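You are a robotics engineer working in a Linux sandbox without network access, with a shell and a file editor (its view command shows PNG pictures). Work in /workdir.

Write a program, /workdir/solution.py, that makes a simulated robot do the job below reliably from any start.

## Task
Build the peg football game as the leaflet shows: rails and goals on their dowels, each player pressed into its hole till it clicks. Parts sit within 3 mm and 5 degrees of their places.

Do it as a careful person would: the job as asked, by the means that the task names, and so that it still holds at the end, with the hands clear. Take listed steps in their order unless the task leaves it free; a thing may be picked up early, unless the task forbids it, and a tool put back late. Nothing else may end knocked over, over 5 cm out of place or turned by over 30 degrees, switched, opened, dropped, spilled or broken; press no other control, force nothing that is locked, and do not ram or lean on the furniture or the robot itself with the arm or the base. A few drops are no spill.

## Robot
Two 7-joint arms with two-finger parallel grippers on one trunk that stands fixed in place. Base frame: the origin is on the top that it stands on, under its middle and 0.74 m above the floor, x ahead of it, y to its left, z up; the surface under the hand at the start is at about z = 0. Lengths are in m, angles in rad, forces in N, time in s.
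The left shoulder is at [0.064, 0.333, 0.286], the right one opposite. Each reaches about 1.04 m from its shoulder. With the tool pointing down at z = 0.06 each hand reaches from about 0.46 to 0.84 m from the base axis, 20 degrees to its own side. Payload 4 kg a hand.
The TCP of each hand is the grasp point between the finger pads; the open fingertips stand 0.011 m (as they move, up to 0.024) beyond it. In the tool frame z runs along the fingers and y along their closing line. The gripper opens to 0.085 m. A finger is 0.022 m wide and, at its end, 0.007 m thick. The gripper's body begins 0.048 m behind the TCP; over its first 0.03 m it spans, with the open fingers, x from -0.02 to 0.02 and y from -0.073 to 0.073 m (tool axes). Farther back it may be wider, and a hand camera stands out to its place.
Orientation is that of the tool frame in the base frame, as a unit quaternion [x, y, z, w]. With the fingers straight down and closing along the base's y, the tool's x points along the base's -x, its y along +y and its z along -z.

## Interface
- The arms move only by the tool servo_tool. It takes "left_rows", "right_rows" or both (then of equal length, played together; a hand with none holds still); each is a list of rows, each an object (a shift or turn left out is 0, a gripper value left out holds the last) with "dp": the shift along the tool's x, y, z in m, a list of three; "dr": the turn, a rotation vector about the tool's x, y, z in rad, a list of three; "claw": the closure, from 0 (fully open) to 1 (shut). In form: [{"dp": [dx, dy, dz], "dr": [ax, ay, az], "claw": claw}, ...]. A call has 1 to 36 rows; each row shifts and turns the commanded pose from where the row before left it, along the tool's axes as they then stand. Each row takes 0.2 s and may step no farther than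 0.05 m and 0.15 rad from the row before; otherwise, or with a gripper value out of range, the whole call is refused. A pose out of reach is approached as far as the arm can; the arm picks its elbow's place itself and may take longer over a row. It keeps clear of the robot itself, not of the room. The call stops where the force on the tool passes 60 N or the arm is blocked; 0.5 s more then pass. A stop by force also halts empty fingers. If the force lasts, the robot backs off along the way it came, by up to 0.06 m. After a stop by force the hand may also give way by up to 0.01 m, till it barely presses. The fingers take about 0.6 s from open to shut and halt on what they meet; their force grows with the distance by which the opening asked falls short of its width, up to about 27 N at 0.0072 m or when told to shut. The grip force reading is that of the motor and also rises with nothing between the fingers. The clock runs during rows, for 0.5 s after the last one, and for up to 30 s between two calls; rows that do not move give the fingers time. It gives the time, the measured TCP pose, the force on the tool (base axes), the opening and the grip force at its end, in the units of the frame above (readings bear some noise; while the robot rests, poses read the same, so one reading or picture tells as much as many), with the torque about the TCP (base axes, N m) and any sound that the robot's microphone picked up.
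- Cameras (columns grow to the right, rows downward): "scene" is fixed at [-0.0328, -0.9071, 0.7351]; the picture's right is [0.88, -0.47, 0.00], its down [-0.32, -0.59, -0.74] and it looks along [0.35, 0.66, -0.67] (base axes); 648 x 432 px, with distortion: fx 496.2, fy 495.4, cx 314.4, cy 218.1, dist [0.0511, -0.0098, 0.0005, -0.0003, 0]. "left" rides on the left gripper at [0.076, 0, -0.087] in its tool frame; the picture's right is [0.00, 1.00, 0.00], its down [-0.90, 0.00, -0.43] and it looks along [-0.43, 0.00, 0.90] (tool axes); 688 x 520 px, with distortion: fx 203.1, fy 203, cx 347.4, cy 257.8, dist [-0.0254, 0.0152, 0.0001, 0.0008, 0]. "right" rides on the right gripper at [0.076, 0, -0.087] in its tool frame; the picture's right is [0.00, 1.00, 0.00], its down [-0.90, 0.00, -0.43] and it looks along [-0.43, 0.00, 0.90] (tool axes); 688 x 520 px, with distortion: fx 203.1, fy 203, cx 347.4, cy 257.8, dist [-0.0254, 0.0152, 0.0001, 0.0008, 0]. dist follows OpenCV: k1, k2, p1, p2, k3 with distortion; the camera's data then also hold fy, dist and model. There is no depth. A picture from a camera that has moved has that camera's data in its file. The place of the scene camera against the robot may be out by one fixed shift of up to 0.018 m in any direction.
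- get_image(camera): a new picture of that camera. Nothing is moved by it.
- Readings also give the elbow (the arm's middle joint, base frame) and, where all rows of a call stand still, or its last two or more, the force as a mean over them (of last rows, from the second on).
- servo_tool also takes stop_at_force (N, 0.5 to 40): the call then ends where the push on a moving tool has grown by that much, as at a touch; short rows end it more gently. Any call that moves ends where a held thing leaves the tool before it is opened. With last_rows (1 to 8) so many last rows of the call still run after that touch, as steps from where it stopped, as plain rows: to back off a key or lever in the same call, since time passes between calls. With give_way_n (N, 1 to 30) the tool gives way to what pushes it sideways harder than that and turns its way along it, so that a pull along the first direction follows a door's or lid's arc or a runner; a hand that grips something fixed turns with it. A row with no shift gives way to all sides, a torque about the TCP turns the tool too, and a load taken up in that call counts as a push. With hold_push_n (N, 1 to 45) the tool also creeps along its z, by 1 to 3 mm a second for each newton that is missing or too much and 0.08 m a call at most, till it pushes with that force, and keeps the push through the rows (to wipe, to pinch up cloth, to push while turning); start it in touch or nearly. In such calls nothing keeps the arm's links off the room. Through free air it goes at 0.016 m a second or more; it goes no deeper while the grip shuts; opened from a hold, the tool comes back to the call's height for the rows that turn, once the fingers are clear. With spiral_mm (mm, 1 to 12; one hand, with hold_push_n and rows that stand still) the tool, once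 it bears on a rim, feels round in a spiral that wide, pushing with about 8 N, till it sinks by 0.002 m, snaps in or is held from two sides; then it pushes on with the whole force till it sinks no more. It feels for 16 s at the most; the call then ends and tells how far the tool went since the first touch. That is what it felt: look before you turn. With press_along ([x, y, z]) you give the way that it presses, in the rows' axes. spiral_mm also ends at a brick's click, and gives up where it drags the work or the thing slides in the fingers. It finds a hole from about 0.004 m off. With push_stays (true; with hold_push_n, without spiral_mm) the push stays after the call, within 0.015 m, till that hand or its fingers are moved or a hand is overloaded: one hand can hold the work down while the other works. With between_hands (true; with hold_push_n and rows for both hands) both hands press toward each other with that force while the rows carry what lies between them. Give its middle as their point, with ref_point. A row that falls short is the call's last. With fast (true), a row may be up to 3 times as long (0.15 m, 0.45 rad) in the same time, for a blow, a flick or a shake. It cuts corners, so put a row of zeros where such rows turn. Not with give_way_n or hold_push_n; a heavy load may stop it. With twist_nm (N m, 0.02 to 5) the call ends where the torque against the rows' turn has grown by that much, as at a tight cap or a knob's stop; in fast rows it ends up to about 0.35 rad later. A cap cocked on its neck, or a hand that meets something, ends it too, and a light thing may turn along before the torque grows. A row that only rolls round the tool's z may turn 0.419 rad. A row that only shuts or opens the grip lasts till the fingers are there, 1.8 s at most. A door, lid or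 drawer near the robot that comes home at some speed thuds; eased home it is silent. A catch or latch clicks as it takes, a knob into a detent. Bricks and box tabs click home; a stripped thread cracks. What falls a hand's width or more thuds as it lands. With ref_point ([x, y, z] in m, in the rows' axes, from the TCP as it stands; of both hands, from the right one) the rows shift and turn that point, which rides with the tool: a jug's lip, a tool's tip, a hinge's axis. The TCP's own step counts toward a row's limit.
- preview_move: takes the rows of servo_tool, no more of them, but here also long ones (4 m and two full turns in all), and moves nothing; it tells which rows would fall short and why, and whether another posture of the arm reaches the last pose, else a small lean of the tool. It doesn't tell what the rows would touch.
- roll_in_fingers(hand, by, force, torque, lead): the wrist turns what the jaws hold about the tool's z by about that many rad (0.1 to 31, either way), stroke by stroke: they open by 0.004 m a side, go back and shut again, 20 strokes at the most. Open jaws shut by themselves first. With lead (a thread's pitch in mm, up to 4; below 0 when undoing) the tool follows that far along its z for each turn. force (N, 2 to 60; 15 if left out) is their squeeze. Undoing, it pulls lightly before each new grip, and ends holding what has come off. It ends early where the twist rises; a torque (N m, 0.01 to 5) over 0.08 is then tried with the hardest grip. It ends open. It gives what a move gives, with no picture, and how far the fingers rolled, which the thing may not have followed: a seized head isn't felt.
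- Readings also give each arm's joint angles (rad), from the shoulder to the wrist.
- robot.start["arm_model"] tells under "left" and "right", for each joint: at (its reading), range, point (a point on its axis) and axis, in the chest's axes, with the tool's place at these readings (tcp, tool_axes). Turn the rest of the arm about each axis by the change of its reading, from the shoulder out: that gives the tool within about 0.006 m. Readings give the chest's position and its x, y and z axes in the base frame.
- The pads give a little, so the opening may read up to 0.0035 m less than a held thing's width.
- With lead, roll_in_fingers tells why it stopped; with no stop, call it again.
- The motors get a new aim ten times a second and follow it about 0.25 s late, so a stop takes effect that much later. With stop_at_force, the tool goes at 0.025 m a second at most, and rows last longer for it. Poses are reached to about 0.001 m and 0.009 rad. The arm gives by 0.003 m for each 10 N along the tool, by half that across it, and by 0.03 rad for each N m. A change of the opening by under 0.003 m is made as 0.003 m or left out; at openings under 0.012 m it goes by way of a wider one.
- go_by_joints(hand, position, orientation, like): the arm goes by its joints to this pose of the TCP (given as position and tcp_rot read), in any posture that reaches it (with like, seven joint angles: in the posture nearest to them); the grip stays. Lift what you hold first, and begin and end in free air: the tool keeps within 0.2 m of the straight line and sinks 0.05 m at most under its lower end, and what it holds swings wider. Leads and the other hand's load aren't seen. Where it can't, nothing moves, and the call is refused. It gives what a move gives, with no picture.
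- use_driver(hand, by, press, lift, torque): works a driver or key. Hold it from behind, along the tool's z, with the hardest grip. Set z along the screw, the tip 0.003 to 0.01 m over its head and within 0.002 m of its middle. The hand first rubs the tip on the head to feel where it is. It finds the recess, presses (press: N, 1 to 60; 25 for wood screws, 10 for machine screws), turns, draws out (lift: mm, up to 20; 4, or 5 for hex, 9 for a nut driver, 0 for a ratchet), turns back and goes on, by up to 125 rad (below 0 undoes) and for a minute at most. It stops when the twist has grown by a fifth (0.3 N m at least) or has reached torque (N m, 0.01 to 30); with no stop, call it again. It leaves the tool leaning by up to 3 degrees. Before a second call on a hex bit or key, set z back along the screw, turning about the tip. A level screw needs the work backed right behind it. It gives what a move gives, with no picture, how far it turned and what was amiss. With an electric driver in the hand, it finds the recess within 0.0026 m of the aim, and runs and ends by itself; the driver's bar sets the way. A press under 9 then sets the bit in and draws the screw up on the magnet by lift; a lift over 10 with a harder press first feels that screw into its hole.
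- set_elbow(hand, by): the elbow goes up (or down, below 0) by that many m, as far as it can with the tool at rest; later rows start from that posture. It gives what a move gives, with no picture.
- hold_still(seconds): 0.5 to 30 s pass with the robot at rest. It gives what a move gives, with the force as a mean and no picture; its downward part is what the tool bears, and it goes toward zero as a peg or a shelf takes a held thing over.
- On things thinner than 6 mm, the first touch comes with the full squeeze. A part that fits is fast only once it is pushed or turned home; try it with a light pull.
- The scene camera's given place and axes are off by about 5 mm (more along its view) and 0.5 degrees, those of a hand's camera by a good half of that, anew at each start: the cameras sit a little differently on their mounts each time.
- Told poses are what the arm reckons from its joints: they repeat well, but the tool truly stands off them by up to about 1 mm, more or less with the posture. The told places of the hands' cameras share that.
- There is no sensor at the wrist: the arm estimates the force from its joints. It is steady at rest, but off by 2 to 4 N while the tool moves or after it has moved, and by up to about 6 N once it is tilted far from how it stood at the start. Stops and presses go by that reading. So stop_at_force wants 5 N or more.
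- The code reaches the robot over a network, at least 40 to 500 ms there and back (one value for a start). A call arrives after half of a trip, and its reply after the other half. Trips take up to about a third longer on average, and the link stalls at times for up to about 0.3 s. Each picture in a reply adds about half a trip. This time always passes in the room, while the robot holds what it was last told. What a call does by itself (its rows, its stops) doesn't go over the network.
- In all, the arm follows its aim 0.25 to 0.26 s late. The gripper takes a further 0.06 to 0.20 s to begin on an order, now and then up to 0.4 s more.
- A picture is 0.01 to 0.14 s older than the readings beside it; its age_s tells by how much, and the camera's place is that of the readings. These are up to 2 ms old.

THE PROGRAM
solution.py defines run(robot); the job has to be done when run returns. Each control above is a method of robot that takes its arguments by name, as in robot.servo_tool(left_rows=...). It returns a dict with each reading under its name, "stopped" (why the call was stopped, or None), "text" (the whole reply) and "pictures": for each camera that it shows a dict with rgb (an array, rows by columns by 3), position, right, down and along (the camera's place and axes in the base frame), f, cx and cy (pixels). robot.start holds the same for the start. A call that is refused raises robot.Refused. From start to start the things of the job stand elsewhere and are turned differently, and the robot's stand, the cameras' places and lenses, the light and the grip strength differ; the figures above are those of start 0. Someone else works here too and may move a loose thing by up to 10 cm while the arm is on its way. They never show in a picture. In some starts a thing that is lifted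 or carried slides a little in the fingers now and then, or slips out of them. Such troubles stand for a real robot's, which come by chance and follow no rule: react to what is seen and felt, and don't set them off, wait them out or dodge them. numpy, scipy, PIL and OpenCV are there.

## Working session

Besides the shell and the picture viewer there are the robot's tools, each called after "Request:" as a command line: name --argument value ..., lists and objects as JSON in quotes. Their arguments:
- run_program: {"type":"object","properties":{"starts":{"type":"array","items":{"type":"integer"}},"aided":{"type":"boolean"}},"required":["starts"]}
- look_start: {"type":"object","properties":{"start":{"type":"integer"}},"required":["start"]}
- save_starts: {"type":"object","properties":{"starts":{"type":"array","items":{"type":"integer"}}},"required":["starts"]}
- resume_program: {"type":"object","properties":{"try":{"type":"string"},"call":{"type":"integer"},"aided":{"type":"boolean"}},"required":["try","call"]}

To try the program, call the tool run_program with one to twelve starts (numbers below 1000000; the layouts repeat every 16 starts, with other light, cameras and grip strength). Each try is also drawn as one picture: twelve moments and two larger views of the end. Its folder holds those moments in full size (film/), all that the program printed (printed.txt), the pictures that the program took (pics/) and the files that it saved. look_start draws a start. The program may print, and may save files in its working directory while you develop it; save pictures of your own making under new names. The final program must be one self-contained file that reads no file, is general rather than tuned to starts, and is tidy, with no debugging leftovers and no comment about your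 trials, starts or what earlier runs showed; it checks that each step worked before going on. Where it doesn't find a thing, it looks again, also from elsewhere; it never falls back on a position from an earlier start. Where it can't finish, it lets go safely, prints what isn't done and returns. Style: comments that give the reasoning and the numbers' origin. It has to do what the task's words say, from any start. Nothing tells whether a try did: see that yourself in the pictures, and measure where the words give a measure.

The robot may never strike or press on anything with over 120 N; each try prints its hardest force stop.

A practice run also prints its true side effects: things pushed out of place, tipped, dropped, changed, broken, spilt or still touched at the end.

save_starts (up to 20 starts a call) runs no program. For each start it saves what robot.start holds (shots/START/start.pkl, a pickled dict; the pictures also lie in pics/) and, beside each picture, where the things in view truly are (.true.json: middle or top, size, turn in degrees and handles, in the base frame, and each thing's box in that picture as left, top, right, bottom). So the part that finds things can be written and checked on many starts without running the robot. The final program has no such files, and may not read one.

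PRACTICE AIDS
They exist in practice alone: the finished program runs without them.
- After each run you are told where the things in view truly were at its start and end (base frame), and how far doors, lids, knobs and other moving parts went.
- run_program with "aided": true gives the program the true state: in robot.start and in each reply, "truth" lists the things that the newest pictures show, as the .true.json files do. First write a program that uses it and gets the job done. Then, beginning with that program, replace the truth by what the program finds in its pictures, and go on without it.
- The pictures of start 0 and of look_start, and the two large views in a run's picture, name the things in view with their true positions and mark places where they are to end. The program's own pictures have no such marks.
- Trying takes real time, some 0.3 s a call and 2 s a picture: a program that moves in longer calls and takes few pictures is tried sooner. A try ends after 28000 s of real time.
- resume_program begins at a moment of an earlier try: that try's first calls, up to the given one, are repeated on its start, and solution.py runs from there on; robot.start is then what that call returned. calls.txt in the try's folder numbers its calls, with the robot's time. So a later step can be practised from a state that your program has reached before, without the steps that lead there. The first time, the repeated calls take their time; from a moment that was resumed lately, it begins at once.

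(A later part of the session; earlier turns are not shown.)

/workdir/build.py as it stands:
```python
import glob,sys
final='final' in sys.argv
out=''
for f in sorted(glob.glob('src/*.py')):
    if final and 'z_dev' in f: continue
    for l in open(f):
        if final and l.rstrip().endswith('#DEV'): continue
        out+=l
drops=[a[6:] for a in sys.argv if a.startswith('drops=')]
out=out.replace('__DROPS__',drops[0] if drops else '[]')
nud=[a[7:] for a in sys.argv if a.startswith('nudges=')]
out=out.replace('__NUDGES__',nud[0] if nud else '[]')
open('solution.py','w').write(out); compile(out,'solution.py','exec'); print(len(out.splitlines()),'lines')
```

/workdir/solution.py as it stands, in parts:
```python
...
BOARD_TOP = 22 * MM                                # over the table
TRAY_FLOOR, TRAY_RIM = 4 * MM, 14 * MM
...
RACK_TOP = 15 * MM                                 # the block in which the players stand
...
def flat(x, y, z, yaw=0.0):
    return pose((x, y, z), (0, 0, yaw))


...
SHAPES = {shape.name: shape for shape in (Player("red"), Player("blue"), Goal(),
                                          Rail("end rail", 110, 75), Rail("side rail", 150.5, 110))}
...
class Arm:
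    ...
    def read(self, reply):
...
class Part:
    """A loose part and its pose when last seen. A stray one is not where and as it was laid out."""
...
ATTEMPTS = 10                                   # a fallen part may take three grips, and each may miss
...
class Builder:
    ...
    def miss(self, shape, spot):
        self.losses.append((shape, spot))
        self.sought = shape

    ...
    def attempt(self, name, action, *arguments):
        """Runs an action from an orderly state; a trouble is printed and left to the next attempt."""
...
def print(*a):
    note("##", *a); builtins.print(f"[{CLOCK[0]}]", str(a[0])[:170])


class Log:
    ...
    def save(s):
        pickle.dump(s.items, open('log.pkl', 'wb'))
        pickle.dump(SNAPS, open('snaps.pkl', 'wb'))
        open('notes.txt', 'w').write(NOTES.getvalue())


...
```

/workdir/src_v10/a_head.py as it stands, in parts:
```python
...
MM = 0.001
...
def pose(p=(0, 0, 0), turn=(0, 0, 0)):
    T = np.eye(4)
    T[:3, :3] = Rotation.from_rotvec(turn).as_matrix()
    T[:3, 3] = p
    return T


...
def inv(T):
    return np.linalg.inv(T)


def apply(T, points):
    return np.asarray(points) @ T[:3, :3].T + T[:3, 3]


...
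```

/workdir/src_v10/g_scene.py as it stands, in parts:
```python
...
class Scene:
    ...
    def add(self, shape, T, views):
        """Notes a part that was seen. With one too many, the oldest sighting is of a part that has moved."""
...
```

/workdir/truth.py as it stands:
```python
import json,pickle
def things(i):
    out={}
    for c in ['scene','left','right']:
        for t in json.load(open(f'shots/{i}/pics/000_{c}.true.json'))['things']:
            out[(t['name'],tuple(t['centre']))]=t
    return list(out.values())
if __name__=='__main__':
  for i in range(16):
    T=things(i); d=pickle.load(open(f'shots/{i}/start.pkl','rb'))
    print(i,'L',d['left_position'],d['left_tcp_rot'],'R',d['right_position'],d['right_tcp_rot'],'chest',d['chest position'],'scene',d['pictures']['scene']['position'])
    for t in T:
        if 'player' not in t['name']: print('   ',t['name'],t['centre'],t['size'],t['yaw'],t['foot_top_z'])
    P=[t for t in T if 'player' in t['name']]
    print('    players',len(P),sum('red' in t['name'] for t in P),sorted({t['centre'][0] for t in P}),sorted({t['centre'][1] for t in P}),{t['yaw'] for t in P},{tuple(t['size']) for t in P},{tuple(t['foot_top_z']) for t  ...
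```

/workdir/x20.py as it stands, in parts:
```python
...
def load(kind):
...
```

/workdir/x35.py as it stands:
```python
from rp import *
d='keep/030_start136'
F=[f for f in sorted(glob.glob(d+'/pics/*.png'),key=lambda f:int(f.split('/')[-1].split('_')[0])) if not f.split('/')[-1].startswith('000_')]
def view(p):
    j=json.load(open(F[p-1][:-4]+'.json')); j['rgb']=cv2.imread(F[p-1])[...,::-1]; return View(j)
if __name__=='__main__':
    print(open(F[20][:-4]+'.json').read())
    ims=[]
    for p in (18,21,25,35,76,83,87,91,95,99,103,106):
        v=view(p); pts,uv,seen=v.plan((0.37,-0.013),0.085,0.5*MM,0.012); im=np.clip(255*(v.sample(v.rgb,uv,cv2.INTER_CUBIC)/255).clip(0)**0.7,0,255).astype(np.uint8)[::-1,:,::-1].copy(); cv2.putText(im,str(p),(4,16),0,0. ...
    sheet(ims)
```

```bash
cd /workdir && ls runs | tail -15; cat mkprobe2.py; sed -n 44,72p runs/030_start136/calls.txt | tr '\n' ';'; cat t17.py | head -60
```

```text
029_start130
029_start131
030_start132
030_start133
030_start134
030_start135
030_start136
030_start137
030_start138
030_start139
030_start140
030_start141
030_start142
030_start143
031_start136
import subprocess
subprocess.run(['python3','build.py'])
s=open('solution.py').read()+'''

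def run(robot):
    arm=Arm(robot,"right"); rng=np.random.default_rng(1)
    def rail():
        t=robot.get_image(camera="scene")["truth"]; x=[x for x in t if "end rail" in x["name"] and x["centre"][1]<-0.25][0]
        return x["centre"],x["yaw"],x["tilt"],x["foot_top_z"]
    arm.go([arm.raised(arm.aim,0.11)])
    lean=np.radians(22); t0=hand_at((0,0,0),0,lean)@pose((-(FINGER_HALF-0.5*MM),0,-tip_reach(0)))
    hole=np.array([0.2077,-0.3488,0.0674])-t0[:3,3]; builtins.print(hole)
    along=flat(0,0,0,np.radians(-2))
    for off in (16,16,16,16,16,16,16,16,16,16,16,16,8,8,8,8,8,0,0,0,0,0,0,0,0):
        lean=np.radians(rng.choice([22,30])); side=rng.uniform(-1.2,1.2)
        home=hand_at(hole+apply(along,(off*MM,side*MM,0)),0,lean)@pose((-(FINGER_HALF-0.5*MM),0,-tip_reach(0)))
        arm.travel(shifted(home,0.016*UP),level=0.08,gap=0)
        arm.push_down(0.024,15,2*MM); h=(arm.tool[2,3]-home[2,3])/MM; a=rail()
        arm.go([shifted(home,0.02*UP)]); b=rail()
        builtins.print(off,round(np.degrees(lean)),round(side,1),round(h,1),a[2:],b)
        if b[3][1]>0.043: break
'''
open('solution.py','w').write(s)
44 74.6 s get_image;45 75.9 s servo_tool;46 77.3 s servo_tool;47 81.2 s servo_tool;48 82.0 s servo_tool;49 82.2 s preview_move;50 83.3 s servo_tool;51 83.5 s get_image;52 83.7 s preview_move;53 86.9 s servo_tool;54 87.0 s get_image;55 87.2 s preview_move;56 93.0 s servo_tool;57 93.1 s get_image;58 102.7 s preview_move;59 102.8 s preview_move;60 105.4 s servo_tool;61 105.5 s get_image;62 107.0 s servo_tool;63 107.8 s servo_tool;64 110.6 s servo_tool;65 111.4 s servo_tool;66 113.3 s servo_tool;67 114.9 s servo_tool;68 115.0 s preview_move;69 116.3 s servo_tool;70 116.4 s get_image;71 116.6 s preview_move;72 119.8 s servo_tool;# planner chains for random nudges of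 rails and goals in the 16 layouts
exec(open('t15.py').read().split("if __name__")[0])
rng=np.random.default_rng(int(sys.argv[1])); N=int(sys.argv[2])
for it in range(N):
    i=rng.integers(16); b=layout(i); sc=b.scene; k=rng.choice([12,12,13,14,14,15,16,16,17])
    rails=[p for p in sc.loose if p.shape.sort=='rail']; side=[p for p in rails if p.shape.name=='side rail']; outer=max(side,key=lambda p:p.T[1,3]); yaw=(yaw_of(outer.T)+np.pi/2)%np.pi-np.pi/2
    sc.trays['teal']=(flat(*outer.T[:2,3],TRAY_FLOOR,yaw)@pose((0,-0.0725,0)),np.array([0.162,0.11]))
    rk,half=sc.rack()[0]; yaw=(yaw_of(rk)+np.pi/4)%(np.pi/2)-np.pi/4
    sc.trays['orange']=(flat(*rk[:2,3],TRAY_FLOOR,yaw)@pose((0.0635,0.0,0)),np.array([0.1485,0.105]))
    for p in sc.places[:k]:
        ps=sc.parts(p.shape); sc.loose.remove(ps[rng.integers(len(ps))]); p.filled=True
    place=sc.places[k]; ps=sc.parts(place.shape); part=ps[rng.integers(len(ps))]; room=sc.room(part); shape=part.shape
    for _ in range(5000):
        a=rng.uniform(0,6.3); d=rng.uniform(0.02,0.1); T=shifted(part.T,(d*np.cos(a),d*np.sin(a),0))@flat(0,0,0,rng.normal()*(0.15 if k<14 else 0.01))
        B=balls_of(shape,T)[:,:3]
        if room.ground(B,4*MM).max()>6*MM or room.ground(B,0).min()<2*MM: continue
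        sp=(beyond_boxes(apply(inv(T),room.balls[:,:3]),shape.boxes)-room.balls[:,3]).min()
        if 0<sp<0.012 or (k<14 and sp>0 and room.ground(B,14*MM).max()>6*MM): break
    s=f"L{i} {k} {shape.name} by {((T-part.T)[:2,3]/MM).round()} sp {sp/MM:.0f}:"; part.T=T; t0=time.time(); easy=True
    for place in sc.places[k:14 if k<14 else 18]:
        for _ in range(5):
            o=next(b.plans(place),None)
            if o is None: s+=' NO PLAN'; easy=False; break
            cost,arm,grip,part,T,way=o; b.arm=arm; easy&=bool(way.place) and cost<13
            if isinstance(grip,Push):
                m=way.T[:3,3]-part.T[:3,3]; s+=f" [{cost:.0f} {arm.name[0]} {'DRAG' if grip.on_top else 'PUSH'} {part.shape.name[0]} {(m[:2]/MM).round()} t{np.degrees(tilt_of(T@grip.tool@DOWN)):.0f}]"; part.T=shifted(part.T,m-15*MM*unit(m)*(not grip.on_top)); continue
            s+=f" [{cost:.0f} {arm.name[0]} {part.shape.name[0]}{grip.kind[0][0]}/{grip.opening/MM:.0f}"+('' if way.place else ' stop')+']'
            if way.place: sc.loose.remove(part); break
            part.T=way.T; part.stray=True
        else: s+=' LOOP'
        place.filled=True
    print('ok' if easy else s+f' {time.time()-t0:.0f}s',flush=True)
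```

```bash
cd /workdir && cat t15.py; cat > mkprobe3.py <<'E'
# probe: resume after a drop, with the other parts' places given. usage: mkprobe3.py LAYOUT NFILLED SPOTX SPOTY ATTEMPTS
import subprocess,sys
from truth import things
subprocess.run(['python3','build.py'])
i,k,x,y,n=int(sys.argv[1]),int(sys.argv[2]),float(sys.argv[3]),float(sys.argv[4]),int(sys.argv[5])
T=[(t['name'],t['centre'],t['yaw']) for t in things(i)]
s=open('solution.py').read()+f'''

def run(robot):
    robot=Log(robot); robot.start=dict(robot.start); robot.start['pictures']={{h:robot.get_image(camera=h)['pictures'][h] for h in ('left','right')}}
    b=Builder(robot); sc=b.scene
    for name,c,yaw in {T!r}:
        name={{'short end rail':'end rail','long side rail':'side rail'}}.get(name,name)
        if 'board' in name: sc.board=flat(c[0],c[1],BOARD_TOP,np.radians(yaw)); b.board_lost=False
        elif name in SHAPES:
            P=flat(c[0],c[1],RACK_TOP if 'player' in name else TRAY_FLOOR,np.radians(yaw)); sc.homes.append((SHAPES[name],P))
            if 'player' not in name: sc.loose.append(Part(SHAPES[name],P))
    place=sc.places[{k}]; sc.wanted=lambda shape,w=sc.wanted: (shape is place.shape and not place.filled)*1 if shape.sort=='player' else w(shape)
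    b.dropped=True; b.miss(place.shape,np.array([{x},{y},0.0]))
    try:
        for _ in range({n}):
            if not place.done: b.attempt(place.name,b.fill,place)
    finally: robot.save()
    print(place.done)
'''
open('solution.py','w').write(s)
E
python3 mkprobe3.py 8 0 0.39 -0.01 4
```

```text
# nominal planning over the 16 layouts, from the parts found in earlier runs
exec(open('rp.py').read())
from truth import things
import time
cv2.setNumThreads(1)
class Rb:
    def preview_move(s,**k): return {'text':'ok'}
def layout(i):
    sc=Scene(); t=[t for t in things(i) if 'board' in t['name']][0]
    d=[d for d in sorted(glob.glob('runs/01[4567]*'))[::-1] if int(d.split('start')[1])%16==i and glob.glob(d+'/log.pkl')][0]
    txt=open((glob.glob(d+'/notes.txt')+[d+'/printed.txt'])[0]).read()
    for m in re.findall(r'found (\w+(?: \w+)?) \[(.*?)\] (-?\d+)',txt):
        s=SHAPES[m[0]]; T=flat(*np.array(m[1].split(),float)*MM,np.radians(int(m[2])))
        if sum(h is s for h,_ in sc.homes)<sum(p.shape is s for p in sc.places) and all(norm(T[:2,3]-H[:2,3])>0.012 for _,H in sc.homes): sc.homes.append((s,T)); sc.loose.append(Part(s,T))
    sc.board=flat(*t['centre'][:2],BOARD_TOP,np.radians(t['yaw']))
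    st=pickle.load(open(d+'/log.pkl','rb'))[0][2]
    Rb.start=st; b=Builder.__new__(Builder); b.robot=Rb(); b.arms=[Arm(b.robot,'right'),Arm(b.robot,'left')]; b.arm=b.arms[0]; b.scene=sc
    return b
if __name__=='__main__':
  for i in map(int,sys.argv[1:]):
    b=layout(i); sc=b.scene; out=[]; t0=time.time()
    for p in sc.places:
        o=next(b.plans(p),None)
        if o is None: out.append('NONE'); p.filled=True; continue
        cost,arm,grip,part,T,way=o[:6]; b.arm=arm
        w=[X@grip.tool for X in (T,way.T)]; w=[X[:3,3]-WRIST_TO_TCP*X[:3,2] for X in w]
        d=min(norm((x-arm.shoulder*(1,-1,1))[:2]) for x in w)
        out.append(f"{arm.name[0]}{cost:.0f}/{np.degrees(tilt_of(T@grip.tool@DOWN)):.0f}"+(f"(d{d*1000:.0f})" if d<0.19 else '')+('' if way.place else 'STOP'))
        sc.loose.remove(part); p.filled=True
    print(i,len(sc.homes),' '.join(out),f'{time.time()-t0:.0f}s',flush=True)
2382 lines
```

Request:
resume_program --try "030_start136" --call 50 --aided true

```text
start 136: the program ran to its end; ended at 155 s after 40 calls; force stops 0; side effects: none; picture: runs/032_start136/film.png
truly, at the start (base frame, m): football board middle [0.297, -0.198, 0.016], turned -85.0 degrees; long side rail middle [0.324, 0.179, 0.014], turned 1.0 degrees; short end rail middle [0.326, 0.082, 0.014], turned 1.0 degrees; goal middle [0.377, -0.51, 0.024], turned 0.0 degrees; long side rail middle [0.325, 0.131, 0.014], turned 1.0 degrees; short end rail middle [0.327, 0.03, 0.014], turned 1.0 degrees; goal middle [0.437, -0.51, 0.024], turned 0.0 degrees; red player middle [0.315, -0.588, 0.026], turned -90.0 degrees; red player middle [0.26, -0.588, 0.026], turned -90.0 degrees; red player middle [0.205, -0.536, 0.026], turned -90.0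 degrees; red player middle [0.315, -0.536, 0.026], turned -90.0 degrees; red player middle [0.205, -0.432, 0.026], turned -90.0 degrees; red player middle [0.205, -0.484, 0.026], turned -90.0 degrees; blue player middle [0.26, -0.432, 0.026], turned -90.0 degrees; blue player middle [0.26, -0.536, 0.026], turned -90.0 degrees; blue player middle [0.315, -0.484, 0.026], turned -90.0 degrees
truly, at the end (base frame, m): football board middle [0.297, -0.198, 0.016], turned -85.0 degrees; long side rail middle [0.324, 0.179, 0.014], turned 1.0 degrees; short end rail middle [0.326, 0.082, 0.014], turned 1.0 degrees; goal middle [0.377, -0.51, 0.024], turned 0.0 degrees; long side rail middle [0.325, 0.131, 0.014], turned 1.0 degrees; short end rail middle [0.327, 0.03, 0.014], turned 1.0 degrees; goal middle [0.437, -0.51, 0.024], turned 0.0 degrees; red player middle [0.391, -0.01, 0.007], turned 96.0 degrees; red player middle [0.26, -0.588, 0.026], turned -90.0 degrees; red player middle [0.205, -0.536, 0.026], turned -90.0 degrees; red player middle [0.315, -0.536, 0.026], turned -90.0 degrees; red player middle [0.205, -0.432, 0.026], turned -90.0 degrees; red player middle [0.205, -0.484, 0.026], turned -90.0 degrees; blue player middle [0.26, -0.432, 0.026], turned -90.0 degrees; blue player middle [0.26, -0.536, 0.026], turned -90.0 degrees; blue player middle [0.315, -0.484, 0.026], turned -90.0 degrees
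[31] the red player at (-105, 0) mm on the board: the red player had to be pushed to where it can be gripped
[40] the red player at (-105, 0) mm on the board: no grip reaches both the part and its place
[40] the red player at (-105, 0) mm on the board: no grip reaches both the part and its place
[40] the red player at (-105, 0) mm on the board: no grip reaches both the part and its place
[40] False
```

```bash
cd /workdir && cut -c1-260 runs/032_start136/notes.txt; python3 - <<'E'
import pickle,numpy as np
L=pickle.load(open('runs/032_start136/log.pkl','rb'))
for i,(n,k,r) in enumerate(L):
    if 24<=i<=32 and n=='servo_tool': print(i,len(k['right_rows']),r['right_position'],r['right_contact_force'],r['right_finger_gap'],r['stopped'],[(t['centre'],t['foot_top_z']) for t in r.get('truth',[]) if 'red' in t['name'] and t['centre'][1]>-0.1])
E
```

```text
[11 102s p6] mount [-1.16 -0.09 -5.56] [ 0.11 -0.04 -0.01] -0.005624973312035453 [0.12 0.28]
[20 113s p9] fallen? red player 0.79 201 [400.62  -8.6    7.28] 96 90
[20 113s p9] tray orange [ 253. -400.] [165.  40.] 14.7
[20 113s p9] tray teal [325. 106.] [323. 217.] 0.9
[21 113s p9] plan the red player at (-105, 0) mm on the board left 28.52 [400.62  -8.6    7.69] grip (4, True) 0.0 tilts [15. 15.] headings [6. 6.] to ('stop', array([176.49, -28.34,   7.69]), 90)
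[24 126s p10] confirm [ 0.12 -1.07  0.  ] 0.84 67
[30 144s p10] shoved [-222.51  -21.36   -3.38] [-224.13  -19.74    0.  ] [ 0.8  2.3 -0.4]
[31 146s p10] ## the red player at (-105, 0) mm on the board: the red player had to be pushed to where it can be gripped
[40 155s p13] fallen? red player 0.72 134 [393.08  -9.21 -11.33] 40 1
[40 155s p13] tray orange [ 202. -456.] [167.  78.] 70.1
[40 155s p13] tray teal [324. 104.] [322. 221.] 0.8
[40 155s p13] ## the red player at (-105, 0) mm on the board: no grip reaches both the part and its place
[40 155s p13] ## the red player at (-105, 0) mm on the board: no grip reaches both the part and its place
[40 155s p13] ## the red player at (-105, 0) mm on the board: no grip reaches both the part and its placeTraceback (most recent call last):
  File "<stdin>", line 4, in <module>
KeyError: 'right_rows'
```

```bash
cd /workdir && cp -r runs/032_start136 keep/; python3 - <<'E'
import pickle,numpy as np
L=pickle.load(open('runs/032_start136/log.pkl','rb'))
for i,(n,k,r) in enumerate(L):
    if 24<=i<=32 and n=='servo_tool': print(i,len(k.get('left_rows',[])),r['left_position'],r['left_contact_force'],r['left_finger_gap'],str(r['stopped'])[:60],[(t['centre'],t['foot_top_z']) for t in r.get('truth',[]) if 'red' in t['name'] and t['centre'][1]>-0.1])
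E
cat > x36.py <<'E'
from rp import *
from x35 import view,F
# tool poses of the original try, from the calls' text if present
import os; print(os.listdir('keep/030_start136'))
from truth import things
for i in range(16):
    T=things(i); b=[t for t in T if 'board' in t['name']][0]; B=flat(*b['centre'][:2],0,np.radians(b['yaw']))
    o=max([t for t in T if 'side rail' in t['name']],key=lambda t:t['centre'][1]); teal=flat(*o['centre'][:2],0,np.radians(o['yaw']))@pose((0,-0.0725,0))
    g=min([t for t in T if t['name']=='goal'],key=lambda t:t['centre'][0]); orange=flat(*g['centre'][:2],0,np.radians(g['yaw']))@pose((-0.0535,0,0))
    C=apply(B,[(x*0.165,y*0.11,0) for x in (-1,1) for y in (-1,1)])
    print(i,b['yaw'],'teal gap',np.sort(-apply(inv(teal),C)[:,1]-0.11)[:2]/MM,'orange gap',np.sort(apply(inv(orange),C)[:,1]-0.105)[:2]/MM)
E
python3 x36.py
```

```text
25 3 [0.3942, -0.0091, 0.0689] [0.7, 1.9, -1.8] 0.0 None [([0.39, -0.01, 0.007], [-0.001, 0.016])]
26 1 [0.3948, -0.0098, 0.0474] [-1.4, 0.9, 0.5] 0.0 None [([0.39, -0.01, 0.007], [-0.001, 0.016])]
27 11 [0.395, -0.0104, 0.0402] [1.1, 0.7, 0.3] 0.0 stopped in row 11 (left hand): the force on the tool changed [([0.39, -0.01, 0.007], [-0.001, 0.016])]
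28 1 [0.395, -0.0105, 0.0402] [1.3, 0.8, 1.4] 0.0 None [([0.39, -0.011, 0.007], [-0.001, 0.016])]
29 36 [0.254, -0.0237, 0.0377] [1.5, 0.9, -0.1] 0.0 None [([0.391, -0.01, 0.007], [-0.001, 0.016])]
30 21 [0.1721, -0.0316, 0.0366] [0.8, 2.3, -0.4] 0.0 None [([0.391, -0.01, 0.007], [-0.001, 0.016])]
31 5 [0.1714, -0.0325, 0.0813] [-1.0, 1.4, -1.1] 0.0 None [([0.391, -0.01, 0.007], [-0.001, 0.016])]
['film', 'calls.txt', 'solution.py', 'printed.txt', 'pics', 'film.png']
0 98.0 teal gap [26.8  57.41] orange gap [20.3  50.91]
1 -97.0 teal gap [24.32 51.14] orange gap [25.82 52.64]
2 -89.0 teal gap [17.02 28.54] orange gap [43.97 51.65]
3 -87.0 teal gap [38.56 38.56] orange gap [20.47 31.98]
4 -87.0 teal gap [27.97 39.48] orange gap [35.47 46.98]
5 -176.0 teal gap [33.69 68.19] orange gap [104.56 133.32]
6 -89.0 teal gap [35.05 46.56] orange gap [23.54 35.05]
7 77.0 teal gap [12.98 62.47] orange gap [20.48 69.97]
8 -85.0 teal gap [21.7  37.05] orange gap [33.04 52.22]
9 172.0 teal gap [20.61 66.53] orange gap [120.11 166.03]
10 -2.0 teal gap [136.17 147.69] orange gap [27.31 38.83]
11 -179.0 teal gap [116.64 122.4 ] orange gap [68.14 73.9 ]
12 -85.0 teal gap [16.54 35.72] orange gap [40.04 59.22]
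13 -92.0 teal gap [24.76 32.44] orange gap [33.99 45.51]
14 -89.0 teal gap [20.61 24.44] orange gap [47.11 50.94]
15 -83.0 teal gap [28.32 55.14] orange gap [19.82 46.64]
```

```bash
cd /workdir && cat > x37.py <<'E'
import glob,re,sys,numpy as np,os
seen=set()
for d in sorted(glob.glob('keep/0*')+glob.glob('runs/0*'),key=lambda d:d[5:]):
    if d[5:] in seen: continue
    seen.add(d[5:])
    f=d+'/notes.txt' if os.path.exists(d+'/notes.txt') else d+'/printed.txt'
    try: L=open(f).read().splitlines()
    except: continue
    for i,l in enumerate(L):
        if '] shoved' in l:
            pl=[k for k in L[max(0,i-6):i] if '] plan' in k]
            nx=[k for k in L[i+1:i+8] if 'fallen?' in k or '] found' in k]
            q=lambda s:re.sub(r'\s+',' ',re.sub(r'(\d)\.\d+',r'\1',s))
            print(d[5:],q(re.sub(r'.*board|headings.*','',pl[-1])) if pl else 'nudge',q(l.split('shoved')[1]),'->',q(nx[0].split('] ',1)[1]) if nx else '')
E
python3 x37.py
```

```text
019_start65  right 7 [379 194 4] grip 0 0 tilts [0. 0.]   [30 -3 0] [29 -3 0. ] [-2 2 -0] -> fallen? side rail 0 434 [383 191 4] 13 3
019_start65  left 17 [ 188 -186 0 ] grip 6 0 tilts [15. 15.]   [ -16 -134 -0] [ -15 -134 0. ] [-0 -0 1] -> fallen? side rail 0 431 [ 172 -312 0] 84 0
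019_start66  left 44 [ 306 -182 22] grip 6 0 tilts [30. 30.]   [-1 -1 5] [ -3 -29 0. ] [3 2 0. ] -> fallen? goal 0 422 [ 305 -182 21] -97 0
019_start66  left 55 [ 305 -182 22] grip 6 0 tilts [30. 30.]   [ -4 -29 0] [ -3 -29 0. ] [0 0 0] -> fallen? goal 0 415 [ 301 -201 22] -110 0
019_start67  left 56 [ 278 -412 22] grip 4 0 tilts [30. 30.]   [-29 -0 -3] [-29 -1 0. ] [ 0 0 -1] -> fallen? blue player 0 201 [ 273 -414 22] 37 90
019_start67  right 19 [320 -37 7] grip 0 0 tilts [15. 15.]   [209 11 0] [209 10 0. ] [-0 0 1] -> fallen? end rail 0 247 [511 2 7] 14 88
019_start70  right 46 [ 345 -374 9] grip 0 0 tilts [15. 15.]   [121 4 -0] [119 2 0. ] [-2 -2 -0] -> fallen? blue player 0 201 [ 447 -377 8] 102 90
019_start70  right 13 [316 -20 0] grip 0 0 tilts [0. 0.]   [75 -0 -0] [75. -0 0. ] [-1 -1 0] -> fallen? end rail 0 350 [384 -18 0] 1 2
019_start71  right 12 [ 319. -198 29] grip 2 0 tilts [0. 0.]   [ 2 31 0 ] [ 2 29 0. ] [ 1 -0 1] -> fallen? blue player 0 201 [ 322 -182 28] -2 90
019_start72  right 12 [ 332 -280 29] grip 2 0 tilts [0. 0.]   [-5 56 0] [-6 74 0. ] [ 0 -0 -0] -> fallen? blue player 0 201 [ 319 -239 30] 52 90
019_start74  right 21 [322 346 4] grip 0 0 tilts [30. 30.]   [31 -1 0] [29 -1 0. ] [-1 1 -1] -> fallen? end rail 0 348 [344 347 4] 176 4
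023_start76  left 17 [ 332 -370 8] grip (0, False) 0 tilts [15. 15.]   [58 4 1] [59 5 0. ] [0 0 1. ] -> fallen? blue player 0 201 [ 355 -362 7] 90 90
023_start76  right 24 [ 355 -362 7 ] grip (4, False) 0 tilts [15. 15.]   [-77 -5 1] [-149 -12 0. ] [ 1 0 -0] -> fallen? blue player 0 201 [ 298 -391 7] 163 90
023_start76 nudge  [15 49 0] [15 48 0. ] [ 1 -0 1] -> fallen? goal 0 419 [ 451 -460 4] 180 0
023_start76 nudge  [ 3 -36 -0] [ 2 -36 0. ] [1 1 4] -> fallen? end rail 0 348 [332 50 24] 3 177
023_start76  left 6 [333 49 4] grip (2, True) 0 tilts [30. 30.]   [-0 28 0] [-1 29 0. ] [ 0 -1 2] -> fallen? end rail 1 352 [331 78 4] 176 1
023_start76 nudge  [ 0 25 -0] [-0 25 0. ] [-0 -0 4] -> fallen? side rail 0 432 [330 207 4] 179 0
023_start77  right 15 [ 353 -480 13] grip (2, False) 0 tilts [0. 0.]   [ 0 58 -1] [ 1 59 0. ] [-1 1 -3] -> fallen? blue player 0 201 [ 353 -436 12] -180 90
023_start77 nudge  [17 48 -0] [16 49 0. ] [-0 -1 2] -> fallen? goal 0 417 [ 453 -451. 4] -179 0
023_start77 nudge  [ 14 -15 -0] [ 13 -15 0. ] [-1 2 1] -> 
023_start77 nudge  [-0 19 -0] [-0 20 0. ] [-0 -0 4] -> 
023_start78  right 17 [ 345 -364 7 ] grip (0, False) 0 tilts [15. 15.]   [89 1 0] [89 1 0. ] [-1 1. 1] -> fallen? blue player 0 201 [ 363 -364 7] 99 91
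023_start78  right 20 [ 364 -362 7 ] grip (4, False) 0 tilts [30. 30.]   [-213 -9 4] [-209 -8 0. ] [-0 -1. 1] -> fallen? blue player 0 201 [ 363 -363 8] 93 90
023_start78  right 22 [ 363 -363 8] grip (4, False) 0 tilts [30. 30.]   [-214 -12 4] [-209 -10 0. ] [1 0 2] -> fallen? blue player 0 201 [ 363 -363 8] 93 90
023_start78  right 27 [ 364 -362 8] grip (4, False) 0 tilts [30. 30.]   [-201 -4 5] [-194 -2 0. ] [ 0 -0 1] -> fallen? blue player 0 201 [ 363 -363 7] 93 90
023_start78  right 30 [ 363 -362 7] grip (0, False) 0 tilts [0. 0.]   [83 -1 5 ] [89 1 0. ] [-1 0 -0] -> fallen? blue player 0 201 [ 422 -361 8] 89 90
023_start78 nudge  [15 47 0] [15 47 0. ] [ 0 -1 2] -> fallen? goal 0 423 [ 451 -462 4] 180 1
023_start78 nudge  [-2 33 0] [-2 36 0. ] [-2 1. 4] -> fallen? end rail 0 348 [323 61 24 ] -2 179
023_start78 nudge  [-0 23 1] [-0 24 0. ] [-0 -1 2] -> 
023_start79  right 13 [ 325 -348 30] grip (1, False) 0 tilts [0. 0.]   [12 26 0] [12 27 0. ] [ 0 -1 0] -> fallen? blue player 0 201 [ 333 -336 29] 151 90
023_start79 nudge  [18 49 -0] [16 50 0. ] [-2 -3. 2] -> fallen? goal 0 419 [ 453 -459 5] 180 0
023_start79 nudge  [ 2 -36 0] [ 2 -36 0. ] [-0 0 5] -> fallen? end rail 0 348 [318 26 4] 2 1
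023_start79  left 16 [318 26 4] grip (6, True) 0 tilts [0. 0.]   [ 1 -13 0] [ 1 -14 0. ] [-0 0 4. ] -> fallen? end rail 0 350 [319 13 4] 2 1
023_start79 nudge  [-0 30 0] [-0 31 0. ] [-0 -2 4] -> fallen? side rail 0 430 [318 162 4 ] 176 0
023_start79  left 6 [318 162 4 ] grip (6, True) 0 tilts [15. 15.]   [ -1 -28 0] [ -2 -29 0. ] [ 1. -0 5] -> fallen? side rail 0 436 [316 134 4] 0 0
023_start81 nudge  [36 0 -0] [36 -0 0. ] [-1 -1 3] -> fallen? goal 0 417 [ 413 -510 3] 180 0
023_start81  right 17 [ 413 -510 5. ] grip (2, False) 0 tilts [15. 15.]   [ 0 29 -2. ] [-0 30. 0. ] [ 1. -0 -0] -> fallen? goal 0 434 [ 413 -496 4] 178 0
023_start81 nudge  [ 9 31 0 ] [10 32 0. ] [-1 -2 3] -> fallen? side rail 0 432 [330 138 4] 178 1
023_start81  left 5 [339 115 4] grip (6, True) 0 tilts [0. 0.]   [ -2 -14 0] [ -1 -14 0. ] [-0 1 3. ] -> fallen? end rail 0 348 [337 100 4 ] 176 0
023_start81 nudge  [ -6 -95 0] [ -6 -95 0. ] [-0 3. 3] -> fallen? side rail 0 421 [324 43 5] 171 2
023_start83 nudge  [16 51 -0] [17 52 0. ] [-0 -2 4] -> 
023_start83 nudge  [-0 -0 -4] [-10 48 0. ] [-0 0 1] -> fallen? end rail 0 334 [350 89 4] 2 3
023_start83 nudge  [ 0 34 -0] [-0 34 0. ] [ 1 -3 6] -> fallen? side rail 0 434 [310 162 5] 178 4
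023_start83  right 5 [310 162 5] grip (6, True) 0 tilts [15. 15.]   [ 1 -28 0] [ 1 -29 0. ] [0 0 2] -> fallen? side rail 0 434 [311 131 25] 118 180
023_start85  right 14 [ 291 -407 23] grip (6, False) 0 tilts [15. 15.]   [ 1 -89 1] [ 1 -89 0. ] [-0 1 -0] -> fallen? blue player 0 201 [ 286 -472 23] 1 90
023_start85 nudge  [16 49 -0] [16 49 0. ] [-1 -1 2] -> fallen? goal 0 417 [ 452. -449 5] 179 0
023_start85 nudge  [-1 31 -0] [-1 32 0. ] [-1. -2 5] -> fallen? side rail 0 432 [325 142 24] -167 179
023_start85 nudge  [ 1 22 0] [ 0 23 0. ] [ 0 -2. 5] -> 
023_start90 nudge  [ 0 0 -5] [16 50 0. ] [ 1 -1 2] -> fallen? goal 0 412 [ 448 -161 4] -180 0
023_start90 nudge  [ 0 32 0] [-0 32 0. ] [-0 -0 3] -> fallen? end rail 0 350 [297 403 4] 172 1
023_start90  left 7 [297 403 4] grip (6, True) 0 tilts [15. 15.]   [ -3 -28 -0] [ -4 -29 0. ] [-0 0 3] -> fallen? end rail 0 350 [294 375 4] 4 0
023_start90 nudge  [ -1 -24 0] [ -8 -98 0. ] [-1 0 4] -> fallen? side rail 0 434 [298 394 5] 8 1
023_start91 nudge  [16 49 1] [16 50 0. ] [-2 -2 7. ] -> 
023_start91 nudge  [ 3 -36 0] [ 2 -36 0. ] [0 2 5. ] -> fallen? end rail 0 348 [297 355 5] 4 0
023_start91  left 9 [297 355 5] grip (2, True) 0 tilts [30. 30.]   [ 1 26 -0 ] [-0 29 0. ] [-1 0 6] -> fallen? end rail 1 352 [295 382 4] 177 1
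023_start91 nudge  [ 0 17 0] [-0 32 0. ] [-0 2 6] -> fallen? side rail 0 434 [295 460 24] -69 180
029_start123  left 9 [ 409 -174 5] grip (2, False) 0 tilts [15. 15.]   [-1 30 0] [-0 29 0. ] [-1 0 -0] -> found goal [ 410 -158 5] -1 0
032_start136  left 28 [400 -8 7] grip (4, True) 0 tilts [15. 15.]   [-222 -21 -3] [-224 -19 0. ] [ 0 2 -0] -> fallen? red player 0 134 [393 -9 -11] 40 1
```

```bash
cd /workdir && python3 build.py final && md5sum solution.py final_030.py.txt && wc -l solution.py src/*.py
```

```text
2224 lines
a86736988e240110f9f9fd0141c266bb  solution.py
a86736988e240110f9f9fd0141c266bb  final_030.py.txt
  2224 solution.py
   158 src/a_head.py
   226 src/b_view.py
   207 src/c_shapes.py
   235 src/d_find.py
   235 src/e_arm.py
   158 src/f_plan.py
   351 src/g_scene.py
   693 src/h_job.py
   119 src/z_dev.py
  4606 total
```

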